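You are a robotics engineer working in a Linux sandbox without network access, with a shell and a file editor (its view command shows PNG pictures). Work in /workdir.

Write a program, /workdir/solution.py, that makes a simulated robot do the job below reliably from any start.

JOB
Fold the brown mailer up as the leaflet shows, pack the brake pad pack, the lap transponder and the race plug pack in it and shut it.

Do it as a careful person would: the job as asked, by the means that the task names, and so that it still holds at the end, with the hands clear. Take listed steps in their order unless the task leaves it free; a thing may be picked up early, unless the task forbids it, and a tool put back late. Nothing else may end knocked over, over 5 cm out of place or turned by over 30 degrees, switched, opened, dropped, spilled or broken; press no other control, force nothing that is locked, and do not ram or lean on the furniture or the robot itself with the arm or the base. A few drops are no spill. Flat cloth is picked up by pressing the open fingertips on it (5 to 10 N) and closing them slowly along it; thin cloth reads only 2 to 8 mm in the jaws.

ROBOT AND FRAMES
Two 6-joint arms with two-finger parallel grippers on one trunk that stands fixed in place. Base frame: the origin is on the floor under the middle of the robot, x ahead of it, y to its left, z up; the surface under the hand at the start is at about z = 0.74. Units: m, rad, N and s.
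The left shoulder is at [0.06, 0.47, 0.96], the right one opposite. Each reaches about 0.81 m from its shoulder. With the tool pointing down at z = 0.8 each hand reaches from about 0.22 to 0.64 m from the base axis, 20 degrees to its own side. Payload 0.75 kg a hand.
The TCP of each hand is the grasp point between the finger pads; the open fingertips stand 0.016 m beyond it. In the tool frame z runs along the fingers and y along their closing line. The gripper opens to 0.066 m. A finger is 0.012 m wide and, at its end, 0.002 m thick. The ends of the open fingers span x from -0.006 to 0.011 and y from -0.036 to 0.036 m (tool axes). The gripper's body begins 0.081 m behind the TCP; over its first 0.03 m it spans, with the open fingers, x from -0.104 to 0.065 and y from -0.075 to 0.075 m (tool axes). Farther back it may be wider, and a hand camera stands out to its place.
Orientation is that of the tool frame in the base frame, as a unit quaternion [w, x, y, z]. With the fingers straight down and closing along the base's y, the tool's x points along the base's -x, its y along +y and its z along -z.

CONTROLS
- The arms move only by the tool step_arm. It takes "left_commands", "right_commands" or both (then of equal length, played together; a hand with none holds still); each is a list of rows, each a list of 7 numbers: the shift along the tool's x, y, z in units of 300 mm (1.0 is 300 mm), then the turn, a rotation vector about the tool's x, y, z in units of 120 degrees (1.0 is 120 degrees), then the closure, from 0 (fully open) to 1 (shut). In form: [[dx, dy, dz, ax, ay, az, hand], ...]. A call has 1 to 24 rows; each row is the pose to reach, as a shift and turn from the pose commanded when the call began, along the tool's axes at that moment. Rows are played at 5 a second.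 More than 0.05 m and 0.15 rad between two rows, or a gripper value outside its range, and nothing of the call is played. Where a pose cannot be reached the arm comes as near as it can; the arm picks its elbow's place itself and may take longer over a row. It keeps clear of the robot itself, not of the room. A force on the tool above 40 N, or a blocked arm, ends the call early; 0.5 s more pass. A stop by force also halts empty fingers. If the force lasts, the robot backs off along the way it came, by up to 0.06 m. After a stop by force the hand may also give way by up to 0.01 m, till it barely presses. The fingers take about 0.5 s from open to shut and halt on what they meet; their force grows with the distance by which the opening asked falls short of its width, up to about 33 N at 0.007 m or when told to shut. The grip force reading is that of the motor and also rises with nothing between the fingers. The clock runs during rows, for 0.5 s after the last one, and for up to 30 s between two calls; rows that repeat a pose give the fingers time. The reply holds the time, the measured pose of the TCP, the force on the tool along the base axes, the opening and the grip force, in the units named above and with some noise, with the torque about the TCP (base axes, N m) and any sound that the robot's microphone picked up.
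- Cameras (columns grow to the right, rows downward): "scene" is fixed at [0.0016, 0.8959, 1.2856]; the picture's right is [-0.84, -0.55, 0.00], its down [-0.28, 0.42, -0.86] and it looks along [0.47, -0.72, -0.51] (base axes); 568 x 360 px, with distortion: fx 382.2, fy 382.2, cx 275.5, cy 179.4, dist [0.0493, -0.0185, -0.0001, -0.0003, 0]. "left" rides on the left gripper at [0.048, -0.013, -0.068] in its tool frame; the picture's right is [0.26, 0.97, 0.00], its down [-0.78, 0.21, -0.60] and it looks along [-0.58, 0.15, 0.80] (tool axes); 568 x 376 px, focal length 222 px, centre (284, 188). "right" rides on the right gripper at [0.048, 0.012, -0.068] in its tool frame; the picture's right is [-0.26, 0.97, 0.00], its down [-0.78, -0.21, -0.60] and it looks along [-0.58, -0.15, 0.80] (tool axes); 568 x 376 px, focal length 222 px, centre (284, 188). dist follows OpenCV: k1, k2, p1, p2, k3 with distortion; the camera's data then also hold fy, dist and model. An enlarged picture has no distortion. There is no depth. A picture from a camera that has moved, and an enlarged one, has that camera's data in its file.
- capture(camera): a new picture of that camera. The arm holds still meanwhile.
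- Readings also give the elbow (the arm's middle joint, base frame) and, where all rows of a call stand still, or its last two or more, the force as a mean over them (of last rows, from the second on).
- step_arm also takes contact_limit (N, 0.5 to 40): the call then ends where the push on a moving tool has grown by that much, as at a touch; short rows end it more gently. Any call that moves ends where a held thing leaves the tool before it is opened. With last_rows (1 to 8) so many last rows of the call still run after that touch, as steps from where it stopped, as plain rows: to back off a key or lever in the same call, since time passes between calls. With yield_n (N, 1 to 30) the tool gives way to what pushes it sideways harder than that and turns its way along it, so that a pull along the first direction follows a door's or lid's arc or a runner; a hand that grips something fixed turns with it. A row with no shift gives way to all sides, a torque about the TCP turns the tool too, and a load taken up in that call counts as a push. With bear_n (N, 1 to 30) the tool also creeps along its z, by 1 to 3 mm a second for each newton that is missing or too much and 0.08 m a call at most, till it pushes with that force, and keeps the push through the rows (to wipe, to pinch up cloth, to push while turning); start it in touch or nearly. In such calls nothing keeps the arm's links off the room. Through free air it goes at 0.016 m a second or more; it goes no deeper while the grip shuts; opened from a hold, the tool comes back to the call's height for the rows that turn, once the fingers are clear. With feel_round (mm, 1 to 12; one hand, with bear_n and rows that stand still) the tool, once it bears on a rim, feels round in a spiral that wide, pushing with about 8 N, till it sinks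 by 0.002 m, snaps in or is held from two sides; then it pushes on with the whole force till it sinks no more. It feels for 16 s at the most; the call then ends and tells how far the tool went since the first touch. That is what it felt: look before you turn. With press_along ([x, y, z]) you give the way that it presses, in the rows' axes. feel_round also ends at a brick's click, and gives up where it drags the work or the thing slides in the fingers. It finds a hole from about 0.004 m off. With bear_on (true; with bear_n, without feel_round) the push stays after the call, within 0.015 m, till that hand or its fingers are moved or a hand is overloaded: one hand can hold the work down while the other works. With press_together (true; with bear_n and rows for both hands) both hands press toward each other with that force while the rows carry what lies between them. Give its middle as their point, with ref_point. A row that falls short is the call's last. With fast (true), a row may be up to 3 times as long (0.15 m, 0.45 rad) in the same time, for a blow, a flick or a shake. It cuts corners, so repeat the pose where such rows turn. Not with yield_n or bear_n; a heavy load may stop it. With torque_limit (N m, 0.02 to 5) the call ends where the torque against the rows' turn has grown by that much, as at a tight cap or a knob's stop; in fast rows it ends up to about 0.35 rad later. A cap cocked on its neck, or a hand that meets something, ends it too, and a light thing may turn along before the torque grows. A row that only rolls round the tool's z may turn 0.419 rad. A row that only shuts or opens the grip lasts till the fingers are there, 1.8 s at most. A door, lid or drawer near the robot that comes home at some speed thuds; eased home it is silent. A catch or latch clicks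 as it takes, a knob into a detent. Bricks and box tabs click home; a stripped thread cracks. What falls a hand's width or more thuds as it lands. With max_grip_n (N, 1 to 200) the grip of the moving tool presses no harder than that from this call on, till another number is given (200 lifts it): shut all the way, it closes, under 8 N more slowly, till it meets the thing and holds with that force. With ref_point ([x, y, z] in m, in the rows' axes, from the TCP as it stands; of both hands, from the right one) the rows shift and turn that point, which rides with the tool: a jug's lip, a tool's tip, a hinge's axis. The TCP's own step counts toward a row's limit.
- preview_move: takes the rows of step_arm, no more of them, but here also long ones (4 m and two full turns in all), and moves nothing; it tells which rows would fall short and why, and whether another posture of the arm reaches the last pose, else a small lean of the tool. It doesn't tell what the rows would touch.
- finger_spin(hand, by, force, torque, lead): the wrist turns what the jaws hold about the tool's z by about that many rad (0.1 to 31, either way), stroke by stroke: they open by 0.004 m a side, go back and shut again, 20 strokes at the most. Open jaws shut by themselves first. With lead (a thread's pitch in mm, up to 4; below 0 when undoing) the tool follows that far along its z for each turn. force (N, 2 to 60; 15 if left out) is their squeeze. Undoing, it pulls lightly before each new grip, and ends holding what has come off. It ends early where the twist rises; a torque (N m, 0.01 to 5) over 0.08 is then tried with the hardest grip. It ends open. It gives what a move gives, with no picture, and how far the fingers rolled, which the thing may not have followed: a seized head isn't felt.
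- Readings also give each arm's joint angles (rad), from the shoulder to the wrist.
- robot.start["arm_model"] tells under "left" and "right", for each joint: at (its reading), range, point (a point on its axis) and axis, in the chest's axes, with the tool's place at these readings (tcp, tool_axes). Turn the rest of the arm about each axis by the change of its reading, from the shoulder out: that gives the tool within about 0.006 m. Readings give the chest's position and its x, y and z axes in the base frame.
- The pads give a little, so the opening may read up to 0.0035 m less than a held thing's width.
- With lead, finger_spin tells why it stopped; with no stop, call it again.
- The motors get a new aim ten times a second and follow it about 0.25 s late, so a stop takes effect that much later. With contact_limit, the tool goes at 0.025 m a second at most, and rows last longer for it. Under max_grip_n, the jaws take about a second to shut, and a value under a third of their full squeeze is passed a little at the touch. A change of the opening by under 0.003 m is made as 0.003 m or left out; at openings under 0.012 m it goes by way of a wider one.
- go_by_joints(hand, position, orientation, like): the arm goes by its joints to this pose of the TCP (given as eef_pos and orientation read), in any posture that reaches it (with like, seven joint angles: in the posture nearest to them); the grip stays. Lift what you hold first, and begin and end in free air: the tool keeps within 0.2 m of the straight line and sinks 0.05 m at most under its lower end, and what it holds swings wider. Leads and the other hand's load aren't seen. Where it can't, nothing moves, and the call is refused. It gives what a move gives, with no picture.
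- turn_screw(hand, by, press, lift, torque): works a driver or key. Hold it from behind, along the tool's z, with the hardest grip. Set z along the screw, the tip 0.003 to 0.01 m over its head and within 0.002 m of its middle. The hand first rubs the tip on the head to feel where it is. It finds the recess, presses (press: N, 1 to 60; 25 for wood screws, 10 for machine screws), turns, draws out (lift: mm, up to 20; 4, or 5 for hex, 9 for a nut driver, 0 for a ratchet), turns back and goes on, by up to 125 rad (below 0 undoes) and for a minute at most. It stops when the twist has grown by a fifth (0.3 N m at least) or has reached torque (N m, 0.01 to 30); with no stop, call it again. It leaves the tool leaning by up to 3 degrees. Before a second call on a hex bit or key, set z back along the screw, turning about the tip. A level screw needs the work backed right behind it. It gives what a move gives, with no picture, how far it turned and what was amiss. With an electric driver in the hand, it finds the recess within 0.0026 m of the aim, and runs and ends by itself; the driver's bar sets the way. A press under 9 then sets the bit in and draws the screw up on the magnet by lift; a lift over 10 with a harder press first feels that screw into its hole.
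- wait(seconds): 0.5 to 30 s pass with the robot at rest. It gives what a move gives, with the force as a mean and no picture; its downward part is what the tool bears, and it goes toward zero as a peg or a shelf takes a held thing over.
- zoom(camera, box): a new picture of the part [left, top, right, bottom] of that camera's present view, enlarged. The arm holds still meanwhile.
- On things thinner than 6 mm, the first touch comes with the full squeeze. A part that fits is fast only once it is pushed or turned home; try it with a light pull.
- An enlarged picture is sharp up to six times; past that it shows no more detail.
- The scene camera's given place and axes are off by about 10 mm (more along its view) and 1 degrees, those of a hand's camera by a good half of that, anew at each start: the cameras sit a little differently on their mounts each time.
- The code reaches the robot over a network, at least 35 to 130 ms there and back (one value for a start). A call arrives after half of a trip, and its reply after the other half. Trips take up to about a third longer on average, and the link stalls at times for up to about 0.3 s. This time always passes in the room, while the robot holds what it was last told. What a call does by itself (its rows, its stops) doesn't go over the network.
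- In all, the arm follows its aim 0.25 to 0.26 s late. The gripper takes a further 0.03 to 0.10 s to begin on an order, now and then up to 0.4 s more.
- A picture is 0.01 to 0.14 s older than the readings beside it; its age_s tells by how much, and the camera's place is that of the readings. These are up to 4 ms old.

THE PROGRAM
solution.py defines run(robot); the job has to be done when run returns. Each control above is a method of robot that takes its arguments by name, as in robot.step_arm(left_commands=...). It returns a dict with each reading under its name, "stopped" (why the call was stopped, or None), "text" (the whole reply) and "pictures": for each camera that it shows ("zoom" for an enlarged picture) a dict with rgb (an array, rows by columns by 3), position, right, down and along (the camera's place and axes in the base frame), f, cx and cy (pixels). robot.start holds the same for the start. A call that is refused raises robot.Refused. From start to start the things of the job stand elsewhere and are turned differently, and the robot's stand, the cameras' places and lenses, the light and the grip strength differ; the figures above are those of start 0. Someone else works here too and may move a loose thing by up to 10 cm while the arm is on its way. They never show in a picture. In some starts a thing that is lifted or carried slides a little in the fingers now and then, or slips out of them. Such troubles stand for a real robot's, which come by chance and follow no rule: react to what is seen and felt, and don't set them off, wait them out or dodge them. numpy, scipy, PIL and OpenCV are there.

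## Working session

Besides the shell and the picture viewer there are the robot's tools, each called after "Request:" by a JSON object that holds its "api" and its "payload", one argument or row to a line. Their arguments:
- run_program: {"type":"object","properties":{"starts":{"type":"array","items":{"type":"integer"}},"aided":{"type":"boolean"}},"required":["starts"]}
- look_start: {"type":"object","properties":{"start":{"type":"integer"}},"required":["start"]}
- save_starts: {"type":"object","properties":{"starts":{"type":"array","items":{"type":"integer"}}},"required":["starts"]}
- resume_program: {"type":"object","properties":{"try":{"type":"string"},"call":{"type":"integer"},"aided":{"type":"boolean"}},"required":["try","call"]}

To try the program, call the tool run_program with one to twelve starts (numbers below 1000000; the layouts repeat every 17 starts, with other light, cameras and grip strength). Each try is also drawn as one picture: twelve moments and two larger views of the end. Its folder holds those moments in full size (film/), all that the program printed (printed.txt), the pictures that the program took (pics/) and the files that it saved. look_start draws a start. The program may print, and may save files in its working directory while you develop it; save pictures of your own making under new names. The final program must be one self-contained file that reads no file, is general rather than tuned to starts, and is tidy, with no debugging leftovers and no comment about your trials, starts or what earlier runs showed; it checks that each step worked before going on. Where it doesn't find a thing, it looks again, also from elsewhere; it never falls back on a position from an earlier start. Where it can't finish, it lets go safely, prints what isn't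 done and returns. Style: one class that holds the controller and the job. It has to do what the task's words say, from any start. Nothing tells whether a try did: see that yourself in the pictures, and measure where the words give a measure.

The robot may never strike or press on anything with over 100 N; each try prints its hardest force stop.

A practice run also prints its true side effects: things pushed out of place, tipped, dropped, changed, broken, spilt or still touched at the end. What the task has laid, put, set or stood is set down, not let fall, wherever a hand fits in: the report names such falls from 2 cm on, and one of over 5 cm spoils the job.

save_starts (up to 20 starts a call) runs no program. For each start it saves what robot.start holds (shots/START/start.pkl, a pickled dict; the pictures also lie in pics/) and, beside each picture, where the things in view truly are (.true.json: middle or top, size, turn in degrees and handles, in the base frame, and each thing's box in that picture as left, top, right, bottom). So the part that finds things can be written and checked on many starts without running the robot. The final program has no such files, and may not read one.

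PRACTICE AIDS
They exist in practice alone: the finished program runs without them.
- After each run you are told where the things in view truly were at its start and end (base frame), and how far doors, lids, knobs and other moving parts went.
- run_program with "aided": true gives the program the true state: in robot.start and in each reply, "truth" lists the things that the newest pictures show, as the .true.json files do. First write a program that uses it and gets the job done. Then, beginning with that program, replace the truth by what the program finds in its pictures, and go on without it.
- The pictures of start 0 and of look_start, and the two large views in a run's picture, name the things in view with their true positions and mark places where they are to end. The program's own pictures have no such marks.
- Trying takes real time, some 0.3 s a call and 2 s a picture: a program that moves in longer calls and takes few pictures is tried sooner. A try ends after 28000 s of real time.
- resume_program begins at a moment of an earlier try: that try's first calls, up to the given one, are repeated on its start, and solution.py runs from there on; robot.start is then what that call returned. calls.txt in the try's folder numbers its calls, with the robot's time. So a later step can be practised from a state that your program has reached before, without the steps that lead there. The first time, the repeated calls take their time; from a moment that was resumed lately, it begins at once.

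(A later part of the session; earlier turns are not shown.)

```bash
cd /workdir && cat dev/p0_head.py dev/p1_arm.py
```

```text
"""Folds a roll-end mailer from its flat blank, packs three things in it and shuts it.

Lengths are in metres and angles in degrees unless a name says otherwise. Places on the mailer are
given in millimetres in its own frame: u along the floor panel to the right, v towards the lid and
w up from the table.
"""
import cv2
import numpy as np
from scipy.ndimage import map_coordinates
from scipy.optimize import least_squares
from scipy.spatial.transform import Rotation

HANDS = ("left", "right")
SIDE = {"left": -1, "right": 1}
OTHER = {"left": "right", "right": "left"}
TABLE = 0.74
UP = np.array([0.0, 0, 1])
SPRING = 16.0
HOLD = 20.0

# The arm: shoulder places, links, joint ranges and how the soft joints behave.
SHOULDER = {"left": np.array([0.06, 0.47, 0.9599]), "right": np.array([0.06, -0.47, 0.9599])}
JOINT_SIGN = {"left": np.array([-1.0, 1, 1, -1, 1, -1]), "right": np.ones(6)}
UPPER_ARM, FOREARM, HAND = np.array([0.0595, 0, 0.3]), 0.3, 0.1997
JOINT_LOW = np.array([-3.02, -1.78, 0.1, -3.0, -1.78, -3.0])
JOINT_HIGH = np.array([3.02, 1.19, 3.07, 3.0, 2.16, 3.0])
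STIFFNESS = np.array([77.0, 300, 340, 65, 150, 20])
DEAD_BAND = np.array([0.0022, 0.0117, 0.0068, 0.0015, 0.004, 0.0015])
SAG = np.array([0, 0.0026, 0.0026, 0.01, 0.008, 0])
TIP = np.array([0.003, 0, 0.016])
FULL_OPEN = 0.066

# The hand cameras on their mounts, in the tool frame.
MOUNT = {
    "left": (np.array([0.0475, -0.0125, -0.0685]),
             np.array([[0.2564, -0.7755, -0.577], [0.9666, 0.2055, 0.1532], [0, -0.597, 0.8022]])),
    "right": (np.array([0.0475, 0.0125, -0.0685]),
              np.array([[-0.2564, -0.7755, -0.577], [0.9666, -0.2055, -0.1532], [0, -0.597, 0.8022]])),
}

# The right half of the blank: for each panel its parent, hinge point, hinge axis and outline.
CARD = 2.8
PANELS = {
    "floor": (None, (0, 0), (1, 0), [(-88.3, -54.1), (88.3, -54.1), (88.3, 54.1), (-88.3, 54.1)]),
    "front": ("floor", (0, -54.1), (-1, 0),
              [(-85, -112.8), (-10.6, -112.8), (-9.2, -107.4), (-5.3, -103.5), (0, -102.1), (5.3, -103.5),
               (9.2, -107.4), (10.6, -112.8), (85, -112.8), (85, -54.1), (-85, -54.1)]),
    "back": ("floor", (0, 54.1), (1, 0), [(-85, 54.1), (85, 54.1), (85, 113), (-85, 113)]),
    "lid": ("back", (0, 113), (1, 0), [(-77.3, 113), (77.3, 113), (77.3, 217.3), (-77.3, 217.3)]),
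    "tuck": ("lid", (0, 217.3), (1, 0),
             [(72.4, 217.3), (72.4, 250.5), (70.9, 258.2), (66.5, 264.7), (60, 269.1), (52.4, 270.6), (-52.4, 270.6),
              (-60, 269.1), (-66.5, 264.7), (-70.9, 258.2), (-72.4, 250.5), (-72.4, 217.3)]),
}
SIDE_PANELS = {
    "front ear": ("front", 85, [(85, -110.8), (109.5, -109.2), (134.5, -95), (134.5, -60.4), (131.4, -57.2), (85, -57.2)]),
    "back ear": ("back", 85, [(85, 57.2), (131.4, 57.2), (134.5, 60.4), (134.5, 95), (109.5, 109.2), (85, 110.8)]),
    "outer": ("floor", 88.3, [(88.3, -55.4), (147.4, -55.4), (147.4, 55.4), (88.3, 55.4)]),
    "top": ("outer", 147.4, [(147.4, -51.1), (154, -51.1), (154, 51.1), (147.4, 51.1)]),
    "inner": ("top", 154, [(154, -51.1), (210.5, -48.3), (210.5, 48.3), (154, 51.1)]),
    "wing": ("lid", 77.3, [(77.3, 115), (82, 115.7), (92.9, 120.1), (103, 127.6), (115.2, 141.3), (126.9, 159.6),
                           (126.9, 193.6), (77.3, 211)]),
}
for _side, _word in ((-1, "left "), (1, "right ")):
    for _name, (_parent, _u, _outline) in SIDE_PANELS.items():
        PANELS[_word + _name] = (_word + _parent if _parent in SIDE_PANELS else _parent, (_side * _u, 0), (0, -_side),
                                 [(_side * u, v) for u, v in _outline][::_side])
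SLOTS = [[(a * u, b * v) for u, v in ((79.2, 17), (79.2, 39.5), (83.8, 39.5), (83.8, 17))][::a * b]
         for a in (-1, 1) for b in (-1, 1)]


def rx(a):
    c, s = np.cos(a), np.sin(a)
    return np.array([[1.0, 0, 0], [0, c, -s], [0, s, c]])


def ry(a):
    c, s = np.cos(a), np.sin(a)
    return np.array([[c, 0, s], [0, 1.0, 0], [-s, 0, c]])


def rz(a):
    c, s = np.cos(a), np.sin(a)
    return np.array([[c, -s, 0], [s, c, 0], [0, 0, 1.0]])


def turn(vector):
    return cv2.Rodrigues(np.array(vector, float))[0]


def turn_vector(matrix):
    return Rotation.from_matrix(matrix).as_rotvec()


def unit(vector):
    vector = np.asarray(vector, float)
    return vector / np.linalg.norm(vector, axis=-1, keepdims=True)


def wrap(angle):
    return (angle + np.pi) % (2 * np.pi) - np.pi


def lean(towards, tilt, roll=0.0):
    """Tool axes with the fingers tilted from straight down towards an azimuth, then rolled."""
    return rz(np.radians(towards)) @ ry(np.radians(180 - tilt)) @ rz(np.radians(roll))


def chain(hand, q):
    """The TCP, the tool axes and each joint's point and axis at these joint angles."""
    r0 = rz(q[0])
    r1 = r0 @ ry(q[1])
    r2 = r1 @ ry(q[2])
    r3 = r2 @ rz(q[3])
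    r4 = r3 @ ry(q[4])
    axes = r4 @ rz(q[5])
    elbow = SHOULDER[hand] + r1 @ UPPER_ARM
    wrist = elbow + r2[:, 2] * FOREARM
    points = np.array([SHOULDER[hand], SHOULDER[hand], elbow, wrist, wrist, wrist])
    hinges = np.array([r0[:, 2], r0[:, 1], r0[:, 1], r2[:, 2], r3[:, 1], r4[:, 2]])
    return wrist + axes[:, 2] * HAND, axes, points, hinges


def weight_torque(hand, q):
    """The torque of the arm's own weight on each joint."""
    tcp, _, points, hinges = chain(hand, q)
    middles = [(points[1] + points[2]) / 2, (points[2] + points[3]) / 2, 0.55 * points[3] + 0.45 * tcp]
    torque = np.zeros(6)
    for middle, weight, joints in zip(middles, (7.8, 5.9, 7.8), (2, 3, 6)):
        arm = middle - points[:joints]
        torque[:joints] += weight * (arm[:, 0] * hinges[:joints, 1] - arm[:, 1] * hinges[:joints, 0])
    return torque


def solve_joints(hand, tcp, axes, near):
    """The joint angles nearest to `near` that reach this pose, or None."""
    w = tcp - axes[:, 2] * HAND - SHOULDER[hand]
    reach, upper = np.hypot(w[0], w[1]), np.linalg.norm(UPPER_ARM)
    crank = np.arctan2(UPPER_ARM[0], UPPER_ARM[2])
    cosine = (reach ** 2 + w[2] ** 2 - upper ** 2 - FOREARM ** 2) / (2 * upper * FOREARM)
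    if abs(cosine) > 0.995:
        return None
    bend = np.arccos(cosine)
    q0, q2 = np.arctan2(w[1], w[0]), bend + crank
    q1 = np.arctan2(reach, w[2]) - np.arctan2(FOREARM * np.sin(bend), upper + FOREARM * np.cos(bend)) - crank
    m = (rz(q0) @ ry(q1 + q2)).T @ axes
    q3, q4, q5 = np.arctan2(m[1, 2], m[0, 2]), np.arccos(np.clip(m[2, 2], -1, 1)), np.arctan2(m[2, 1], -m[2, 0])
    both = [near + wrap(np.array(q) - near) for q in ((q0, q1, q2, q3, q4, q5), (q0, q1, q2, q3 + np.pi, -q4, q5 + np.pi))]
    return min(both, key=lambda q: np.abs(q - near).sum())


def panel_frames(angles):
    """For each panel the shift and turn that carry its place on the flat blank to its folded place."""
    frames = {"floor": (np.zeros(3), np.eye(3))}
    for name, (parent, point, axis, _) in PANELS.items():
        if parent:
            shift, axes = frames[parent]
            hinge, fold = np.array([*point, CARD / 2]), turn(np.array([*axis, 0]) * np.radians(angles[name]))
            frames[name] = (shift + axes @ (hinge - fold @ hinge), axes @ fold)
    return frames


def project(view, points):
    """Pixel places and depths of points in a picture."""
    d = (points - view["at"]) @ view["axes"]
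    depth = d[..., 2]
    x, y = d[..., 0] / np.maximum(depth, 1e-3), d[..., 1] / np.maximum(depth, 1e-3)
    if "dist" in view:
        k1, k2, p1, p2, k3 = view["dist"][:5]
        r2 = np.minimum(x * x + y * y, 1.5)
        gain = 1 + r2 * (k1 + r2 * (k2 + r2 * k3))
        x, y = x * gain + 2 * p1 * x * y + p2 * (r2 + 2 * x * x), y * gain + p1 * (r2 + 2 * y * y) + 2 * p2 * x * y
    return np.stack([view["cx"] + view["f"] * x, view["cy"] + view.get("fy", view["f"]) * y], -1), depth


def sample(image, pixels):
    """Interpolated values of an image; NaN outside it."""
    where = [pixels[..., 1] - 0.5, pixels[..., 0] - 0.5]
    if image.ndim == 2:
        return map_coordinates(image, where, order=1, cval=np.nan)
    return np.stack([map_coordinates(image[..., k], where, order=1, cval=np.nan) for k in range(image.shape[2])], -1)


class Stuck(Exception):
    """A step did not work and cannot be made good."""


class Packer:
    def __init__(self, robot):
        self.robot = robot
        self.reading = robot.start
        self.closure = {h: 0.0 for h in HANDS}
        self.error = {h: np.zeros(18) for h in HANDS}
        self.scene_error = np.zeros(6)
        arm = np.r_[0.006, 0.008, 0.008, 0.02, 0.035, 0.035, [0.004] * 3, [0.006] * 3, [0.008] * 3, 0.001, 0.001, 0.003]
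        self.belief = np.zeros(45), np.diag(np.r_[1, 1, 1, arm, arm, [0.012] * 3, [0.015] * 3] ** -2.0)
        self.servo = {h: np.r_[DEAD_BAND, SAG] for h in HANDS}
        self.servo_log = {h: [] for h in HANDS}
        self.aim = {h: chain(h, self.joints(h) - SAG * weight_torque(h, self.joints(h)))[:2] for h in HANDS}
        self.goal = {h: self.tip(h) for h in HANDS}
        self.place = np.zeros(3)
        self.angles = {name: 0.0 for name in PANELS}

    # ---------------------------------------------------------------- the arms

    def joints(self, hand):
        """The joint angles as read, sharpened with the finer reading of the TCP."""
        q = np.array(self.reading[hand + "_joint angles"])[[0, 1, 3, 4, 5, 6]] * JOINT_SIGN[hand]
        tcp, _, points, hinges = chain(hand, q)
        jacobian = np.cross(hinges, tcp - points).T
        miss = np.array(self.reading[hand + "_eef_pos"]) - tcp
        return q + jacobian.T @ np.linalg.solve(jacobian @ jacobian.T + 0.02 * np.eye(3), miss)

    def true_tool(self, hand, q, error=None, torque=None):
        """Where the TCP and the tool axes really are when the joints read q."""
        e = self.error[hand] if error is None else error
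        bent = q + e[:6]
        bent[[1, 2, 4]] += e[15:18] * (weight_torque(hand, q) if torque is None else torque)[[1, 2, 4]]
        tcp, axes = chain(hand, bent)[:2]
        return tcp + e[6:9], axes

    def tip(self, hand):
        """The place between the fingertips and the tool axes, as they really are."""
        tcp, axes = self.true_tool(hand, self.joints(hand))
        return tcp + axes @ TIP, axes

    def joints_for(self, hand, tip, axes, near):
        """The joint readings that put the fingertips at this pose, or None where they cannot."""
        e = self.error[hand]
        q = solve_joints(hand, tip - axes @ TIP - e[6:9], axes, near + e[:6])
        if q is None:
            return None
        q = q - e[:6]
        q[[1, 2, 4]] -= e[15:18] * weight_torque(hand, q)[[1, 2, 4]]
        return q if np.all((q > JOINT_LOW) & (q < JOINT_HIGH)) else None

    def line(self, hand, tip=None, axes=None, gap=None, speed=0.14, push=None, start=None):
        """Rows (tip, axes, closure, push) along a straight line from the last goal or from `start`."""
        p0, r0, c0 = start[:3] if start else (*self.goal[hand], self.closure[hand])
        tip, axes = p0 if tip is None else np.asarray(tip, float), r0 if axes is None else axes
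        closure = c0 if gap is None else float(np.clip(1 - gap / FULL_OPEN, 0, 1))
        swing = turn_vector(r0.T @ axes)
        count = int(np.ceil(max(np.linalg.norm(tip - p0) / (speed * 0.2), np.linalg.norm(swing) / 0.11, 1)))
        return [(p0 + (tip - p0) * s, r0 @ turn(swing * s), closure, push) for s in np.arange(1, count + 1) / count]

    def route(self, hand, stops):
        """Rows through several stops, each a dict of the arguments of `line`."""
        rows = []
        for stop in stops:
            rows += self.line(hand, start=rows[-1] if rows else None, **stop)
        return rows

    def commands(self, hand, rows):
        """The poses to command so that the soft joints follow these rows in spite of friction and sag."""
        band, sag = self.servo[hand][:6], self.servo[hand][6:]
        q, lead, out = self.joints(hand), np.zeros(6), []
        rest = q.copy()
        for tip, axes, closure, push in rows:
            q = self.joints_for(hand, tip, axes, q)
            if q is None:
                raise Stuck("the %s arm cannot reach %s" % (hand, np.round(tip, 3)))
            moving = np.abs(q - rest) > 0.0006
            lead = np.where(moving, np.sign(q - rest), lead)
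            rest = np.where(moving, q, rest)
            torque = weight_torque(hand, q)
            aim = q + lead * band - sag * torque
            if push is not None:
                tcp, _, points, hinges = chain(hand, q)
                aim += np.cross(hinges, tcp + axes @ TIP - points) @ push / STIFFNESS
            out.append((*chain(hand, aim)[:2], closure, q, lead, torque))
        return out

    def play(self, free=False, squeeze=None, **paths):
        """Runs the rows of one hand or both. With `free` nothing is touched, and the servo model learns."""
        count = max(len(rows) for rows in paths.values())
        paths = {h: rows + rows[-1:] * (count - len(rows)) for h, rows in paths.items()}
        plans = {h: self.commands(h, rows) for h, rows in paths.items()}
        steps, before = [], {h: self.aim[h] for h in plans}
        for k in range(count):
            now = {h: plans[h][k] for h in plans}
            swings = {h: turn_vector(before[h][1].T @ now[h][1]) for h in plans}
            parts = int(np.ceil(max(max(np.linalg.norm(now[h][0] - before[h][0]) / 0.047,
                                        np.linalg.norm(swings[h]) / 0.143, 1) for h in plans)))
            for s in np.arange(1, parts + 1) / parts:
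                steps.append({h: (before[h][0] + (now[h][0] - before[h][0]) * s, before[h][1] @ turn(swings[h] * s),
                                  now[h][2]) for h in plans})
            before = now
        for h, rows in paths.items():
            self.goal[h], self.closure[h] = rows[-1][:2], rows[-1][2]
        size = int(np.ceil(len(steps) / np.ceil(len(steps) / 24)))
        for first in range(0, len(steps), size):
            self.send(steps[first:first + size], squeeze)
        if free:
            for h in plans:
                self.learn_servo(h, plans[h])

    def send(self, steps, squeeze=None):
        calls = {} if squeeze is None else {"max_grip_n": float(squeeze)}
        for h in steps[0]:
            tcp, axes = self.aim[h]
            calls[h + "_commands"] = [
                [*map(float, axes.T @ (s[h][0] - tcp) / 0.3), *map(float, turn_vector(axes.T @ s[h][1]) / np.radians(120)),
                 float(s[h][2])] for s in steps]
            self.aim[h] = steps[-1][h][:2]
        self.reading = self.robot.step_arm(**calls)
        notes = self.reading["text"].split("time:")[0] + " ".join(k for k in self.reading if "reach" in k)
        if self.reading["stopped"] or "reach" in notes:
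            self.trouble(self.reading["text"])
            for h in HANDS:
                if h in steps[0] or h in (self.reading["stopped"] or ""):
                    self.aim[h] = chain(h, self.joints(h))[:2]

    def learn_servo(self, hand, plan):
        """Fits each joint's dead band and sag to where free moves have come to rest."""
        q, lead, torque = plan[-1][3:]
        aim = solve_joints(hand, *self.aim[hand], q)
        if aim is None or len(plan) < 3:
            return
        steady = (lead * (q - plan[max(len(plan) - 5, 0)][3]) > 0.012) & (abs(q[4]) > 0.25)
        self.servo_log[hand].append((self.joints(hand) - aim, lead, torque, steady))
        miss, lead, torque, steady = (np.array(column) for column in zip(*self.servo_log[hand]))
        for j, noise in ((0, 0.002), (1, 0.0015), (2, 0.002), (4, 0.0035)):
            rows = np.c_[-lead[:, j], torque[:, j]][steady[:, j]] / noise
            prior = np.diag([1 / (0.25 * DEAD_BAND[j]), 1 / (0.3 * SAG[j] + 1e-9)])
            wanted = np.r_[miss[steady[:, j], j] / noise, prior @ [DEAD_BAND[j], SAG[j]]]
            self.servo[hand][[j, 6 + j]] = np.linalg.lstsq(np.vstack([rows, prior]), wanted, rcond=None)[0]

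    def move(self, hand, tip=None, axes=None, gap=None, speed=0.14, push=None, free=False):
        self.play(free=free, **{hand: self.line(hand, tip, axes, gap, speed, push)})

    def settle(self, hand, within=0.0008, tries=3):
        """Works the fingertips onto their goal in free air."""
        tip, axes = self.goal[hand]
        for _ in range(tries):
            if np.linalg.norm(self.tip(hand)[0] - tip) < within:
                break
            self.play(**{hand: [(tip, axes, self.closure[hand], None)] * 2})

    def grip(self, hand, gap, squeeze=None, rows=3):
        closure = float(np.clip(1 - gap / FULL_OPEN, 0, 1))
        self.closure[hand] = closure
        self.send([{hand: (*self.aim[hand], closure)}] * rows, squeeze)

    def jump(self, hand, tip, axes, near=None):
        """Goes to a pose by the joints, after which the commanded pose is known exactly."""
        q = self.joints_for(hand, np.asarray(tip, float), axes, self.joints(hand) if near is None else near)
        if q is None:
            raise Stuck("the %s arm cannot reach %s" % (hand, np.round(tip, 3)))
        tcp, aimed = chain(hand, q - self.servo[hand][6:] * weight_torque(hand, q))[:2]
        x, y, z, w = map(float, Rotation.from_matrix(aimed).as_quat())
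        self.reading = self.robot.go_by_joints(hand=hand, position=list(map(float, tcp)), orientation=[w, x, y, z],
                                               like=list(map(float, np.insert(q * JOINT_SIGN[hand], 2, 0))))
        self.aim[hand], self.goal[hand] = (tcp, aimed), (np.asarray(tip, float), axes)
```

```bash
cd /workdir && cat dev/p2_see.py dev/p3_start.py
```

```text
    # ---------------------------------------------------------------- the cameras

    def view_of(self, camera, picture):
        """A picture with all that is needed to place its camera."""
        view = {k: picture[k] for k in ("f", "fy", "cx", "cy", "dist") if k in picture}
        axes = Rotation.from_matrix(np.c_[picture["right"], picture["down"], picture["along"]]).as_matrix()
        view.update(camera=camera, given=(np.array(picture["position"]), axes),
                    image=cv2.GaussianBlur(picture["rgb"].astype(np.float32), (0, 0), 0.6))
        if camera in HANDS:
            q = self.joints(camera)
            view.update(q=q, torque=weight_torque(camera, q), read=chain(camera, q)[:2],
                        gap=self.reading[camera + "_gripper_width"])
        return self.posed(view)

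    def posed(self, view, error=None):
        """Sets the camera's corrected place and axes in a view."""
        camera, (at, axes) = view["camera"], view["given"]
        if camera == "scene":
            e = self.scene_error if error is None else error
            view.update(at=at + e[:3], axes=turn(e[3:]) @ axes)
            return view
        e = self.error[camera] if error is None else error
        tcp, tool = self.true_tool(camera, view["q"], e, view["torque"])
        read_tcp, read_tool = view["read"]
        view.update(at=tcp + tool @ (read_tool.T @ (at - read_tcp) + e[9:12]),
                    axes=tool @ turn(e[12:15]) @ read_tool.T @ axes, tool=(tcp, tool))
        return view

    def look(self, camera, box=None):
        if box is None:
            reply = self.robot.capture(camera=camera)
        else:
            reply = self.robot.zoom(camera=camera, box=[int(b) for b in box])
        self.seen = reply
        return self.view_of(camera, reply["pictures"][camera if box is None else "zoom"])

    @staticmethod
    def colours(image):
        """Masks of card colour and of table colour."""
        r, g, b = np.moveaxis(np.nan_to_num(image) + 1.0, -1, 0)
        card = (r > 1.17 * b) & (r > 0.99 * g) & (r < 1.5 * g) & (r < 2.6 * b) & (r > 55)
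        table = (g > 1.12 * r) & (b > 1.03 * r) & (b < 1.35 * g) & (g > 35)
        return card, table

    # ---------------------------------------------------------------- the mailer's frame

    def frame(self, place=None):
        x, y, yaw = self.place if place is None else place
        return np.array([x, y, TABLE]), rz(yaw)

    def at(self, u, v, w):
        """A place on the mailer in the base frame."""
        origin, axes = self.frame()
        return origin + axes @ np.array([u, v, w], float) / 1000

    def local(self, point):
        origin, axes = self.frame()
        return (point - origin) @ axes * 1000

    # ---------------------------------------------------------------- finding the flat blank

    def find_blank(self, views):
        """Matches the blank's shape against the card and table colours seen on the table top."""
        cell = 0.005
        xs, ys = np.arange(-0.2, 1.1, cell), np.arange(-0.8, 0.8, cell)
        grid = np.stack([*np.meshgrid(xs, ys, indexing="ij"), np.full((len(xs), len(ys)), TABLE)], -1)
        evidence = np.zeros(grid.shape[:2], np.float32)
        for view in views:
            pixels, depth = project(view, grid)
            card, table = self.colours(sample(view["image"], pixels))
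            evidence += (card * 1.0 - table) * (depth > 0.05)
        evidence = np.clip(evidence, -1, 1)
        best = (-np.inf, None)
        for yaw in np.radians(np.arange(0, 360, 3)):
            shape = np.zeros((125, 125), np.uint8)
            for _, _, _, outline in PANELS.values():
                corners = np.array(outline) @ rz(yaw)[:2, :2].T / (1000 * cell) + 62
                cv2.fillPoly(shape, [np.round(corners[:, ::-1] * 16).astype(np.int32)], 1, shift=4)
            template = 2.0 * shape - cv2.dilate(shape, np.ones((11, 11), np.uint8))
            score = cv2.matchTemplate(evidence, template.astype(np.float32), cv2.TM_CCORR) / np.abs(template).sum()
            i, j = np.unravel_index(score.argmax(), score.shape)
            if score[i, j] > best[0]:
                best = (score[i, j], np.array([xs[i + 62], ys[j + 62], wrap(yaw)]))
        return best

    @staticmethod
    def blank_edges(step=5.0):
        """Points along the cut edges of the blank's upper face and the directions out of the card there."""
        outlines = [np.array(panel[3], float) for panel in PANELS.values()]
        points, normals = [], []
        for outline in outlines + [np.array(slot, float) for slot in SLOTS]:
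            for a, b in zip(outline, np.roll(outline, -1, 0)):
                count = int(np.linalg.norm(b - a) / step + 0.3)
                normal = unit([b[1] - a[1], a[0] - b[0]])
                for s in (np.arange(count) + 0.5) / max(count, 1):
                    p = a + (b - a) * s
                    covered = any(cv2.pointPolygonTest(o.astype(np.float32), tuple(p + 2.5 * normal), False) >= 0
                                  for o in outlines)
                    slot = 79 < abs(p[0]) < 84 and abs(p[1]) < 40
                    tab = abs(p[0]) > 210 and 15 < abs(p[1]) < 41
                    if slot or not (covered or tab):
                        points.append([*p, CARD])
                        normals.append([*normal, 0])
        return np.array(points) / 1000, np.array(normals)

    def finger_mask(self, view, margin=0.003):
        """Where the hand's own fingers lie in its picture."""
        mask = np.zeros(view["image"].shape[:2], np.uint8)
        if view["camera"] in HANDS:
            tcp, tool = view["tool"]
            for side in (-1, 1):
                corners = np.array([(x + np.sign(x) * margin, side * (view["gap"] / 2 + y + d * margin), z)
                                    for z, xs, ys in ((0.016 + margin, (-0.003, 0.008), (0, 0.002)),
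                                                      (-0.035, (-0.02, 0.022), (0.005, 0.026)),
                                                      (-0.05, (-0.025, 0.028), (0.007, 0.028)))
                                    for x in xs for y, d in zip(ys, (-1, 1))])
                pixels = project(view, tcp + corners @ tool.T)[0]
                cv2.fillConvexPoly(mask, cv2.convexHull(np.clip(pixels, -4000, 4000).astype(np.int32)), 1)
        return mask > 0

    def scan(self, view, points, normals, reach):
        """Image profiles across model edges: the offsets along them, their pixels and colours, and their directions."""
        pixels, depth = project(view, points)
        along = project(view, points + 1e-4 * normals[1])[0] - pixels
        across = unit(np.c_[along[:, 1], -along[:, 0]] + 1e-12)
        scale = ((project(view, points + 1e-4 * normals[0])[0] - pixels) * across).sum(1) / 1e-4
        across *= np.sign(scale)[:, None]
        width = np.clip(reach * view["f"] / np.maximum(depth, 0.02), 1.5, 45)
        span = np.ceil(np.percentile(width[depth > 0.02], 90) if (depth > 0.02).any() else 2)
        offsets = np.arange(-span - 3, span + 3.1, 0.5)
        profile = sample(view["image"], pixels[:, None] + offsets[None, :, None] * across[:, None])
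        return offsets, pixels, profile, across, width, (depth > 0.02) & (np.abs(scale) * depth / view["f"] > 0.2)

    @staticmethod
    def peaks(strength, offsets, width):
        """The offset of the strongest edge in each profile, to a part of a pixel, and its strength."""
        strength = np.nan_to_num(strength)
        rows = np.arange(len(strength))
        best = np.clip((strength * (np.abs(offsets) <= width[:, None])).argmax(1), 1, len(offsets) - 2)
        a, b, c = strength[rows, best - 1], strength[rows, best], strength[rows, best + 1]
        shift = np.clip(0.5 * (a - c) / np.minimum(a - 2 * b + c, -1e-6), -1, 1)
        return offsets[best] + 0.5 * shift, np.where((b >= a) & (b >= c), b, 0)

    def match_blank(self, view, edges, reach):
        """Finds the flat blank's edges near where the model puts them."""
        origin, axes = self.frame()
        out = edges[1] @ axes.T
        offsets, pixels, profile, across, width, usable = self.scan(
            view, origin + edges[0] @ axes.T, (out, np.cross([0, 0, 1], out)), reach)
        red = profile[..., 0]
        card = self.colours(profile[:, 1:-11])[0] & ~self.colours(profile[:, 9:-3])[0] | \
            self.colours(profile[:, 1:-11])[0] & (red[:, 9:-3] < 0.7 * red[:, 1:-11])
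        shift, strength = self.peaks(card * (red[:, 5:-7] - red[:, 7:-5]) / (red[:, 1:-11] + 10), offsets[6:-6], width)
        found = pixels + across * shift[:, None]
        usable &= (strength > 0.06) & ~(sample(self.finger_mask(view).astype(np.float32), found) != 0)
        return np.flatnonzero(usable), found[usable], across[usable]

    def finger_edges(self, gap):
        """Points on the fingertips' outlines in the tool frame, with the directions along them and out of them."""
        points, along, out = [], [], []
        for side in (-1, 1):
            near, far = np.array([0.008, gap / 2 - 0.0001, 0.016]), np.array([-0.002, gap / 2 - 0.0001, 0.016])
            for a, d, away in ((near + [0.0004, 0.0028, -0.002], [0.0051, 0.0116, -0.026], [1, 0.3, 0.3]),
                               (far + [-0.0007, 0.0002, -0.002], [-0.0099, 0.0028, -0.028], [0, -1, 0]),
                               (near - [0.0015, 0, 0], [-0.007, 0, 0], [0, -1, 0.3])):
                for s in np.linspace(0, 1, 10):
                    points.append((a + s * np.array(d)) * [1, side, 1])
                    along.append(unit(d) * [1, side, 1])
                    out.append(unit(away) * [1, side, 1])
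        return np.array(points), np.array(along), np.array(out)

    def match_fingers(self, view, reach):
        tcp, tool = view["tool"]
        points, along, out = self.finger_edges(view["gap"])
        offsets, pixels, profile, across, width, usable = self.scan(
            view, tcp + points @ tool.T, (out @ tool.T, along @ tool.T), reach)
        light = profile[..., 1]
        dark = light[:, :-12] < 0.62 * light[:, 12:]
        shift, strength = self.peaks(dark * (light[:, 7:-5] - light[:, 5:-7]), offsets[6:-6], width)
        usable &= strength > 6
        return points[usable], (pixels + across * shift[:, None])[usable], across[usable]

    def find_mount(self, view):
        """A first estimate of the hand camera's shift on its mount, from where its open fingers appear."""
        hand = view["camera"]
        light = np.log(view["image"][..., 1] + 12)
        tcp, tool = view["tool"]
        points, along, out = self.finger_edges(view["gap"])
        world = tcp + points @ tool.T
        pixels = project(view, world)[0]
        tangent = project(view, world + 1e-4 * along @ tool.T)[0] - pixels
        across = unit(np.c_[tangent[:, 1], -tangent[:, 0]])
        across *= np.sign(((project(view, world + 1e-4 * out @ tool.T)[0] - pixels) * across).sum(1))[:, None]
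        best = np.zeros(3)
        for step, count, width in ((0.0015, 11, 3.0), (0.0005, 4, 1.5)):
            steps = np.arange(-count, count + 1) * step
            shifts = best + np.stack(np.meshgrid(steps, steps, steps), -1).reshape(-1, 3)
            pixels = project(view, world[None] - (shifts @ tool.T)[:, None])[0]
            width *= view["f"] / 222
            contrast = np.nan_to_num(sample(light, pixels + width * across) - sample(light, pixels - width * across))
            best = shifts[np.clip(contrast, -0.5, 0.7).sum(1).argmax()]
        self.error[hand][9:12] += best

    def calibrate(self, views, finger_views=(), reaches=(0.016, 0.01, 0.006, 0.003, 0.002), keep=False):
        """Fits the blank's place and the errors of the arms and cameras to the edges in the pictures."""
        edges = self.blank_edges()
        mean, information = self.belief
        part = {"left": slice(3, 21), "right": slice(21, 39), "scene": slice(39, 45)}
        x = np.r_[self.place, self.error["left"], self.error["right"], self.scene_error]
        for reach in reaches:
            matches = [(v, False, self.match_blank(self.posed(v), edges, reach)) for v in views]
            matches += [(v, True, self.match_fingers(self.posed(v), min(reach / 4, 0.002))) for v in finger_views]

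            def miss(values, view, fingers, match):
                self.posed(view, values[part[view["camera"]]])
                origin, axes = view["tool"] if fingers else self.frame(values[:3])
                points = origin + (match[0] if fingers else edges[0][match[0]]) @ axes.T
                return ((project(view, points)[0] - match[1]) * match[2]).sum(1)

            for _ in range(4):
                normal, gradient = information.copy(), information @ (x - mean)
                for view, fingers, match in matches:
                    if len(match[0]) < 8:
                        continue
                    free = np.r_[0:3, part[view["camera"]]]
                    r = miss(x, view, fingers, match)
                    slope = np.array([miss(x + 1e-5 * np.eye(45)[k], view, fingers, match) - r for k in free]).T / 1e-5
                    noise = max(0.5, reach * 250)
                    weight = 1 / (1 + (r / noise) ** 2) / (noise ** 2 * max(len(r) / 25, 1))
                    normal[np.ix_(free, free)] += slope.T @ (slope * weight[:, None])
                    gradient[free] += slope.T @ (r * weight)
                x = x - np.linalg.solve(normal, gradient)
            self.place, self.scene_error = x[:3].copy(), x[39:].copy()
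            self.error = {h: x[part[h]].copy() for h in HANDS}
        if keep:
            information = np.eye(45)
            information[3:, 3:] = normal[3:, 3:] - normal[3:, :3] @ np.linalg.solve(normal[:3, :3], normal[:3, 3:])
            self.belief = x, information
        self.goal = {h: self.tip(h) for h in HANDS}
        return [(len(m[0]), float(np.median(np.abs(miss(x, v, f, m)))) if len(m[0]) else np.inf) for v, f, m in matches]

    def lean(self, hand, towards, tilt, roll=0.0):
        """Tool axes in the mailer's frame, written for the right hand and mirrored for the left.

        `towards` is 0 for fingers that point inwards along u and 90 for fingers that point to the lid.
        """
        side = SIDE[hand]
        return lean(np.degrees(self.place[2]) + 90 + side * (90 - towards), tilt, side * roll)

    def spot(self, hand, u, v, w):
        """A place on the mailer with u counted towards this hand's side."""
        return self.at(SIDE[hand] * u, v, w)

    def towards(self, hand, u, v, w):
        return rz(self.place[2]) @ np.array([SIDE[hand] * u, v, w], float)

    def survey(self):
        start = self.robot.start["pictures"]
        self.scene0 = start["scene"]
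        self.views = [self.view_of(c, start[c]) for c in ("scene", *HANDS)]
        for view in self.views[1:]:
            self.find_mount(view)
            self.posed(view)
        score, self.place = self.find_blank(self.views)
        self.calibrate(self.views, self.views[1:])
        for h in HANDS:
            self.jump(h, [0.3, -SIDE[h] * 0.2, 0.97], lean(SIDE[h] * 50, 10))
        fingers = []
        for k, (x, y, z, az, tilt, roll) in enumerate(((0.30, 0.12, 0.92, 50, 5, 0), (0.27, 0.12, 0.84, 20, 20, 0), (0.36, 0.12, 0.85, 90, 35, 90),
                                          (0.36, 0.17, 0.83, 90, 30, 0), (0.47, 0.15, 0.86, 100, 20, 0), (0.36, 0.15, 0.88, 60, 10, 70))):
            self.play(free=True, **{h: self.line(h, [x, -SIDE[h] * y, z], lean(SIDE[h] * az, tilt, SIDE[h] * roll)) for h in HANDS})
            self.views += [self.look(h) for h in HANDS]
            if k == 2:
                fingers = [self.look(h, [164, 105, 404, 264]) for h in HANDS]
        print([(a, round(b, 2)) for a, b in self.calibrate(self.views, fingers, keep=True)])
```

```bash
cd /workdir && cat dev/p4_moves.py dev/p9_dev.py dev/e6.py dev/build.py dev/dry.py
```

```text
    # ---------------------------------------------------------------- moves on the mailer

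    def tool(self, hand, inward=0.0, back=0.0, spin=0.0):
        """Tool axes for fingers that slant inwards and towards the lid.

        Without spin the jaws close along v and the camera is on the hand's own side; spin turns the camera
        from there towards the front.
        """
        side = SIDE[hand]
        inward, back, spin = np.radians([inward, back, spin])
        return rz(self.place[2]) @ rx(back) @ ry(side * inward) @ rz(-side * spin) @ np.diag([side, -side, -1.0])

    @staticmethod
    def toe(axes, gap, finger=None):
        """From the middle between the fingertips to the lowest tip: of both, or of the one that lies towards `finger`."""
        side = 0.0 if finger is None else np.sign(axes[:, 1] @ finger)
        across = side * gap / 2 if side else -np.clip(axes[2, 1] / 0.03, -1, 1) * (gap / 2 + 0.002)
        return axes @ [-0.005 * np.clip(axes[2, 0] / 0.1, -1, 1), across, 0]

    def on(self, hand, panel, point):
        """Where a point of the flat blank now is, with u counted towards this hand's side."""
        shift, axes = panel_frames(self.angles)[panel]
        return self.at(*(shift + axes @ (np.array(point, float) * [SIDE[hand], 1, 1])))

    def facing(self, hand, panel, vector):
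        """A direction on the flat blank as it now lies on a panel."""
        return rz(self.place[2]) @ panel_frames(self.angles)[panel][1] @ (np.array(vector, float) * [SIDE[hand], 1, 1])

    def swing(self, hand, panel, point, angles, axes, gap, finger=None, push=None, to_point=None, to_axes=None, step=6.0):
        """Rows that keep a fingertip on a point of a panel while its creases fold to these angles."""
        before = dict(self.angles)
        count = int(np.ceil(max(abs(angles[name] - before[name]) for name in angles) / step))
        point, rows = np.array(point, float), []
        slide = 0 if to_point is None else to_point - point
        roll = np.zeros(3) if to_axes is None else turn_vector(axes.T @ to_axes)
        for s in np.arange(1, count + 1) / count:
            self.angles.update({name: before[name] + s * (angle - before[name]) for name, angle in angles.items()})
            now = axes @ turn(roll * s)
            rows.append((self.on(hand, panel, point + s * slide) - self.toe(now, gap, finger), now, 1 - gap / FULL_OPEN,
                         None if push is None else self.facing(hand, panel, push)))
        return rows

    def reach_goal(self, hand, within=0.0012, most=8.0, tries=5):
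        """Presses on against a light resistance until the fingertips are at their goal."""
        tip, axes = self.goal[hand]
        push = np.zeros(3)
        for _ in range(tries):
            miss = tip - self.tip(hand)[0]
            if np.linalg.norm(miss) < within:
                break
            tcp, _, points, hinges = chain(hand, self.joints(hand))
            jacobian = np.cross(hinges, tcp + axes @ TIP - points).T
            push += 0.8 * np.linalg.solve(jacobian / STIFFNESS @ jacobian.T, miss)
            push *= min(1.0, most / np.linalg.norm(push))
            self.play(**{hand: [(tip, axes, self.closure[hand], push.copy())] * 2})
        return push

    def hold(self, hand, u, v, axes, gap, force=HOLD, height=25):
        """Pins the card to the table with the fingertips."""
        tip = self.spot(hand, u, v, CARD) - self.toe(axes, gap)
        self.play(**{hand: self.route(hand, [dict(tip=tip + UP * height / 1000, axes=axes, gap=gap), dict(tip=tip + UP * 0.006, speed=0.08),
                                             dict(tip=tip, speed=0.03)] + [dict(push=-UP * force * s) for s in (0.3, 0.6, 1, 1)])})

    def lift_off(self, hand, height=25):
        self.play(**{hand: self.route(hand, [dict(), dict(), dict(tip=self.goal[hand][0] + UP * height / 1000, speed=0.08)])})

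    def braced(self, hand, rows, force=HOLD):
        """Runs the rows of one hand while the other pins the card and takes up their push."""
        other = OTHER[hand]
        brace = [(*self.goal[other], self.closure[other], -UP * force - (0 if r[3] is None else r[3] * [0.6, 0.6, 0])) for r in rows]
        self.play(**{hand: rows, other: brace})

    def raise_edge(self, hand, panel, edge, way, axes, gap, angles, force=11.0):
        """Leans a fingertip against the cut edge of a flat panel and carries that edge up by friction."""
        along = self.towards(hand, *way, 0)
        toe = self.toe(axes, gap, -along)
        touch = self.on(hand, panel, (*edge, 0.3)) - toe
        clear = touch - along * 0.006
        self.play(**{hand: self.route(hand, [dict(tip=clear + UP * 0.025, axes=axes, gap=gap), dict(tip=clear + UP * 0.005, speed=0.07)])})
        self.settle(hand)
        self.play(**{hand: self.route(hand, [dict(tip=clear, speed=0.025), dict(push=-2 * UP), dict(tip=touch, speed=0.015, push=-2 * UP)])})
        self.where("slid", *HANDS)
        self.braced(hand, self.route(hand, [dict(push=along * force * s - 2 * UP) for s in (0.25, 0.5, 0.75, 1, 1)]))
        self.where("edge", *HANDS)
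        shift = (self.tip(hand)[0] - touch) * [1, 1, 0]
        rows = self.swing(hand, panel, (*edge, 0.3), angles, axes, gap, -along, push=np.r_[way, 0] * force, step=3.0)
        rows = [(r[0] + shift, *r[1:]) for r in rows]
        for k in range(0, len(rows), 5):
            self.braced(hand, rows[k:k + 5])
            self.where("raised", *HANDS); self.say("", cams=(hand,))
        push = self.facing(hand, panel, np.r_[way, 0] * force)
        away = self.goal[hand][0] - push / force * 0.01
        self.braced(hand, self.route(hand, [dict(push=push * s) for s in (0.6, 0.2)] + [dict(tip=away, speed=0.04)]))
        self.angles.update({name: max(angle - SPRING, 0) for name, angle in angles.items()})
    # dev helpers
    def trouble(self, text):
        print("TROUBLE", " | ".join(l for l in text.split("\n") if not l.startswith(("left_", "right_", "chest", "left joints", "right joints"))))
    def truth(self, reply=None):
        reply = self.seen if reply is None else reply
        return {t["name"].replace("brown mailer ", ""): t for t in reply.get("truth") or []}
    def say(self, label="", cams=("scene",), half=0.16, centre=(0, 20, 30)):
        d = {}
        for c in cams:
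            if c == "scene":
                v = self.view_of("scene", self.scene0)
                px, z = project(v, self.at(*centre)); h = half * v["f"] / z / 1.5
                H, W = v["image"].shape[:2]
                self.look("scene", [max(px[0] - 1.58 * h, 0), max(px[1] - h, 0), min(px[0] + 1.58 * h, W), min(px[1] + h, H)])
            else:
                self.look(c)
            d.update(self.truth())
        s = " ".join("%s=%.0f" % ("".join(w[0] for w in n.split()).upper() if " " in n else n, t["now"]) for n, t in sorted(d.items()) if "now" in t and abs(t["now"]) > .6)
        m = d.get("brown mailer")
        if m: s += " | M %s %s t%s" % (self.local(np.array(m["centre"])).round(0), round(m["yaw"] - np.degrees(self.place[2]), 1), m["tilt"])
        print("[%s t=%.0f]" % (label, self.reading["time"]), s, "|", " ".join("%s %s/%s" % (h[0], self.local(self.tip(h)[0]).round(1), (self.local(self.tip(h)[0]) - self.local(self.goal[h][0])).round(1)) for h in HANDS if self.tip(h)[0][2] < .9))
        return d
    def where(self, label, *hands):
        print("  ", label, " ".join("%s %s/%s g%.1f F%s" % (h[0], self.local(self.tip(h)[0]).round(1), (self.local(self.tip(h)[0]) - self.local(self.goal[h][0])).round(1), self.reading[h + "_gripper_width"] * 1000, (np.array(self.reading[h + "_force"]) @ rz(self.place[2])).round(0)) for h in hands), *[k for k in self.reading if not k.startswith(("left", "right", "chest", "time", "stopped", "text", "pictures", "truth"))])
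    def dump(self, name):
        import pickle
        pickle.dump({k: v for k, v in self.__dict__.items() if k not in ("robot", "seen", "views")}, open(name + ".pkl", "wb"))
        print("DUMP", name, "t", self.reading["time"], "calls", getattr(self.robot, "n", None))

class Counting:
    def __init__(self, robot, n=0):
        self.r, self.n, self.start, self.Refused = robot, n, robot.start, robot.Refused
    def __getattr__(self, name):
        def call(**kw):
            self.n += 1
            return getattr(self.r, name)(**kw)
        return call
np.set_printoptions(precision=4, suppress=True, linewidth=200)
def job(s):
    L,R='left','right'
    s.play(left=s.line(L,s.spot(L,50,-95,60),s.tool(L,0,14,0),gap=.05),right=s.line(R,s.spot(R,10,30,70),s.tool(R,30,0,0),gap=.04))
    s.say('ready',cams=())
    s.hold(R,-15,22,s.tool(R,32,0,0),.05)
    s.say('hold',cams=())
    A=s.tool(L,0,15,0); B=s.tool(L,0,33,0); gap=.05; f=s.towards(L,0,-1,0); U=22
    s.raise_edge(L,'front',(U,-112.8),(0,1),A,gap,{'front':42})
    s.say('raised',cams=('left',))
    s.angles['front']=12
    toe=s.toe(A,gap,f)
    s.play(left=s.route(L,[dict(tip=s.spot(L,U,-118,10)-toe,speed=.08),dict(tip=s.on(L,'front',(U,-106,-1))-toe,speed=.05)]))
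    for a,r in ((60,-100),(90,-100),(100,-100),(110,-100)):
        s.play(left=s.swing(L,'front',(U,-106 if a==60 else r,0),{'front':a},A if a==60 else B,gap,f,to_point=(U,r,0),to_axes=B))
        s.where('swung',L,R)
        print('push',s.reach_goal(L))
        s.say('at %d'%a,cams=('left',))
        s.play(left=s.swing(L,'front',(U,r,0),{'front':a-30},B,gap,f))
        s.say('off %d'%a,cams=('left',))
def run(robot):
    s=resumed(robot); job(s); s.dump('up')
"""build.py exp.py [state.pkl] -> solution.py (dev build)"""
import sys,glob,pickle,base64,zlib
src=''.join(open(f).read() for f in sorted(glob.glob('/workdir/dev/p[0-9]_*.py')))
if len(sys.argv)>2:
    st=pickle.load(open(sys.argv[2],'rb'))
    st['reading']={k:v for k,v in st['reading'].items() if k!='pictures'}
    if 'scene0' in st:
        import numpy as np
        st['scene0']=dict(st['scene0'],rgb=np.zeros_like(st['scene0']['rgb']))
    src+='\nSTATE=%r\n'%base64.b64encode(zlib.compress(pickle.dumps(st)))
    src+='''
def resumed(robot):
    import pickle,base64,zlib
    s=Packer.__new__(Packer); s.__dict__.update(pickle.loads(zlib.decompress(base64.b64decode(STATE)))); s.robot=Counting(robot); return s
'''
if len(sys.argv)>1: src+='\n'+open(sys.argv[1]).read()
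open('/workdir/solution.py','w').write(src)
import sys
exec(open('/workdir/dev/lib.py').read()); exec(open('/workdir/dev/geo.py').read()); exec(open(sys.argv[1]).read())
s=Dry([float(a) for a in sys.argv[2:5]] if len(sys.argv)>4 else (.361,.004,-90))
for h in HANDS: s.jump(h,[.36,-SIDE[h]*.15,.88],lean(SIDE[h]*60,10,SIDE[h]*70))
job(s); s.say('end')
pickle.dump(s.film,open('/tmp/film.pkl','wb'))
```

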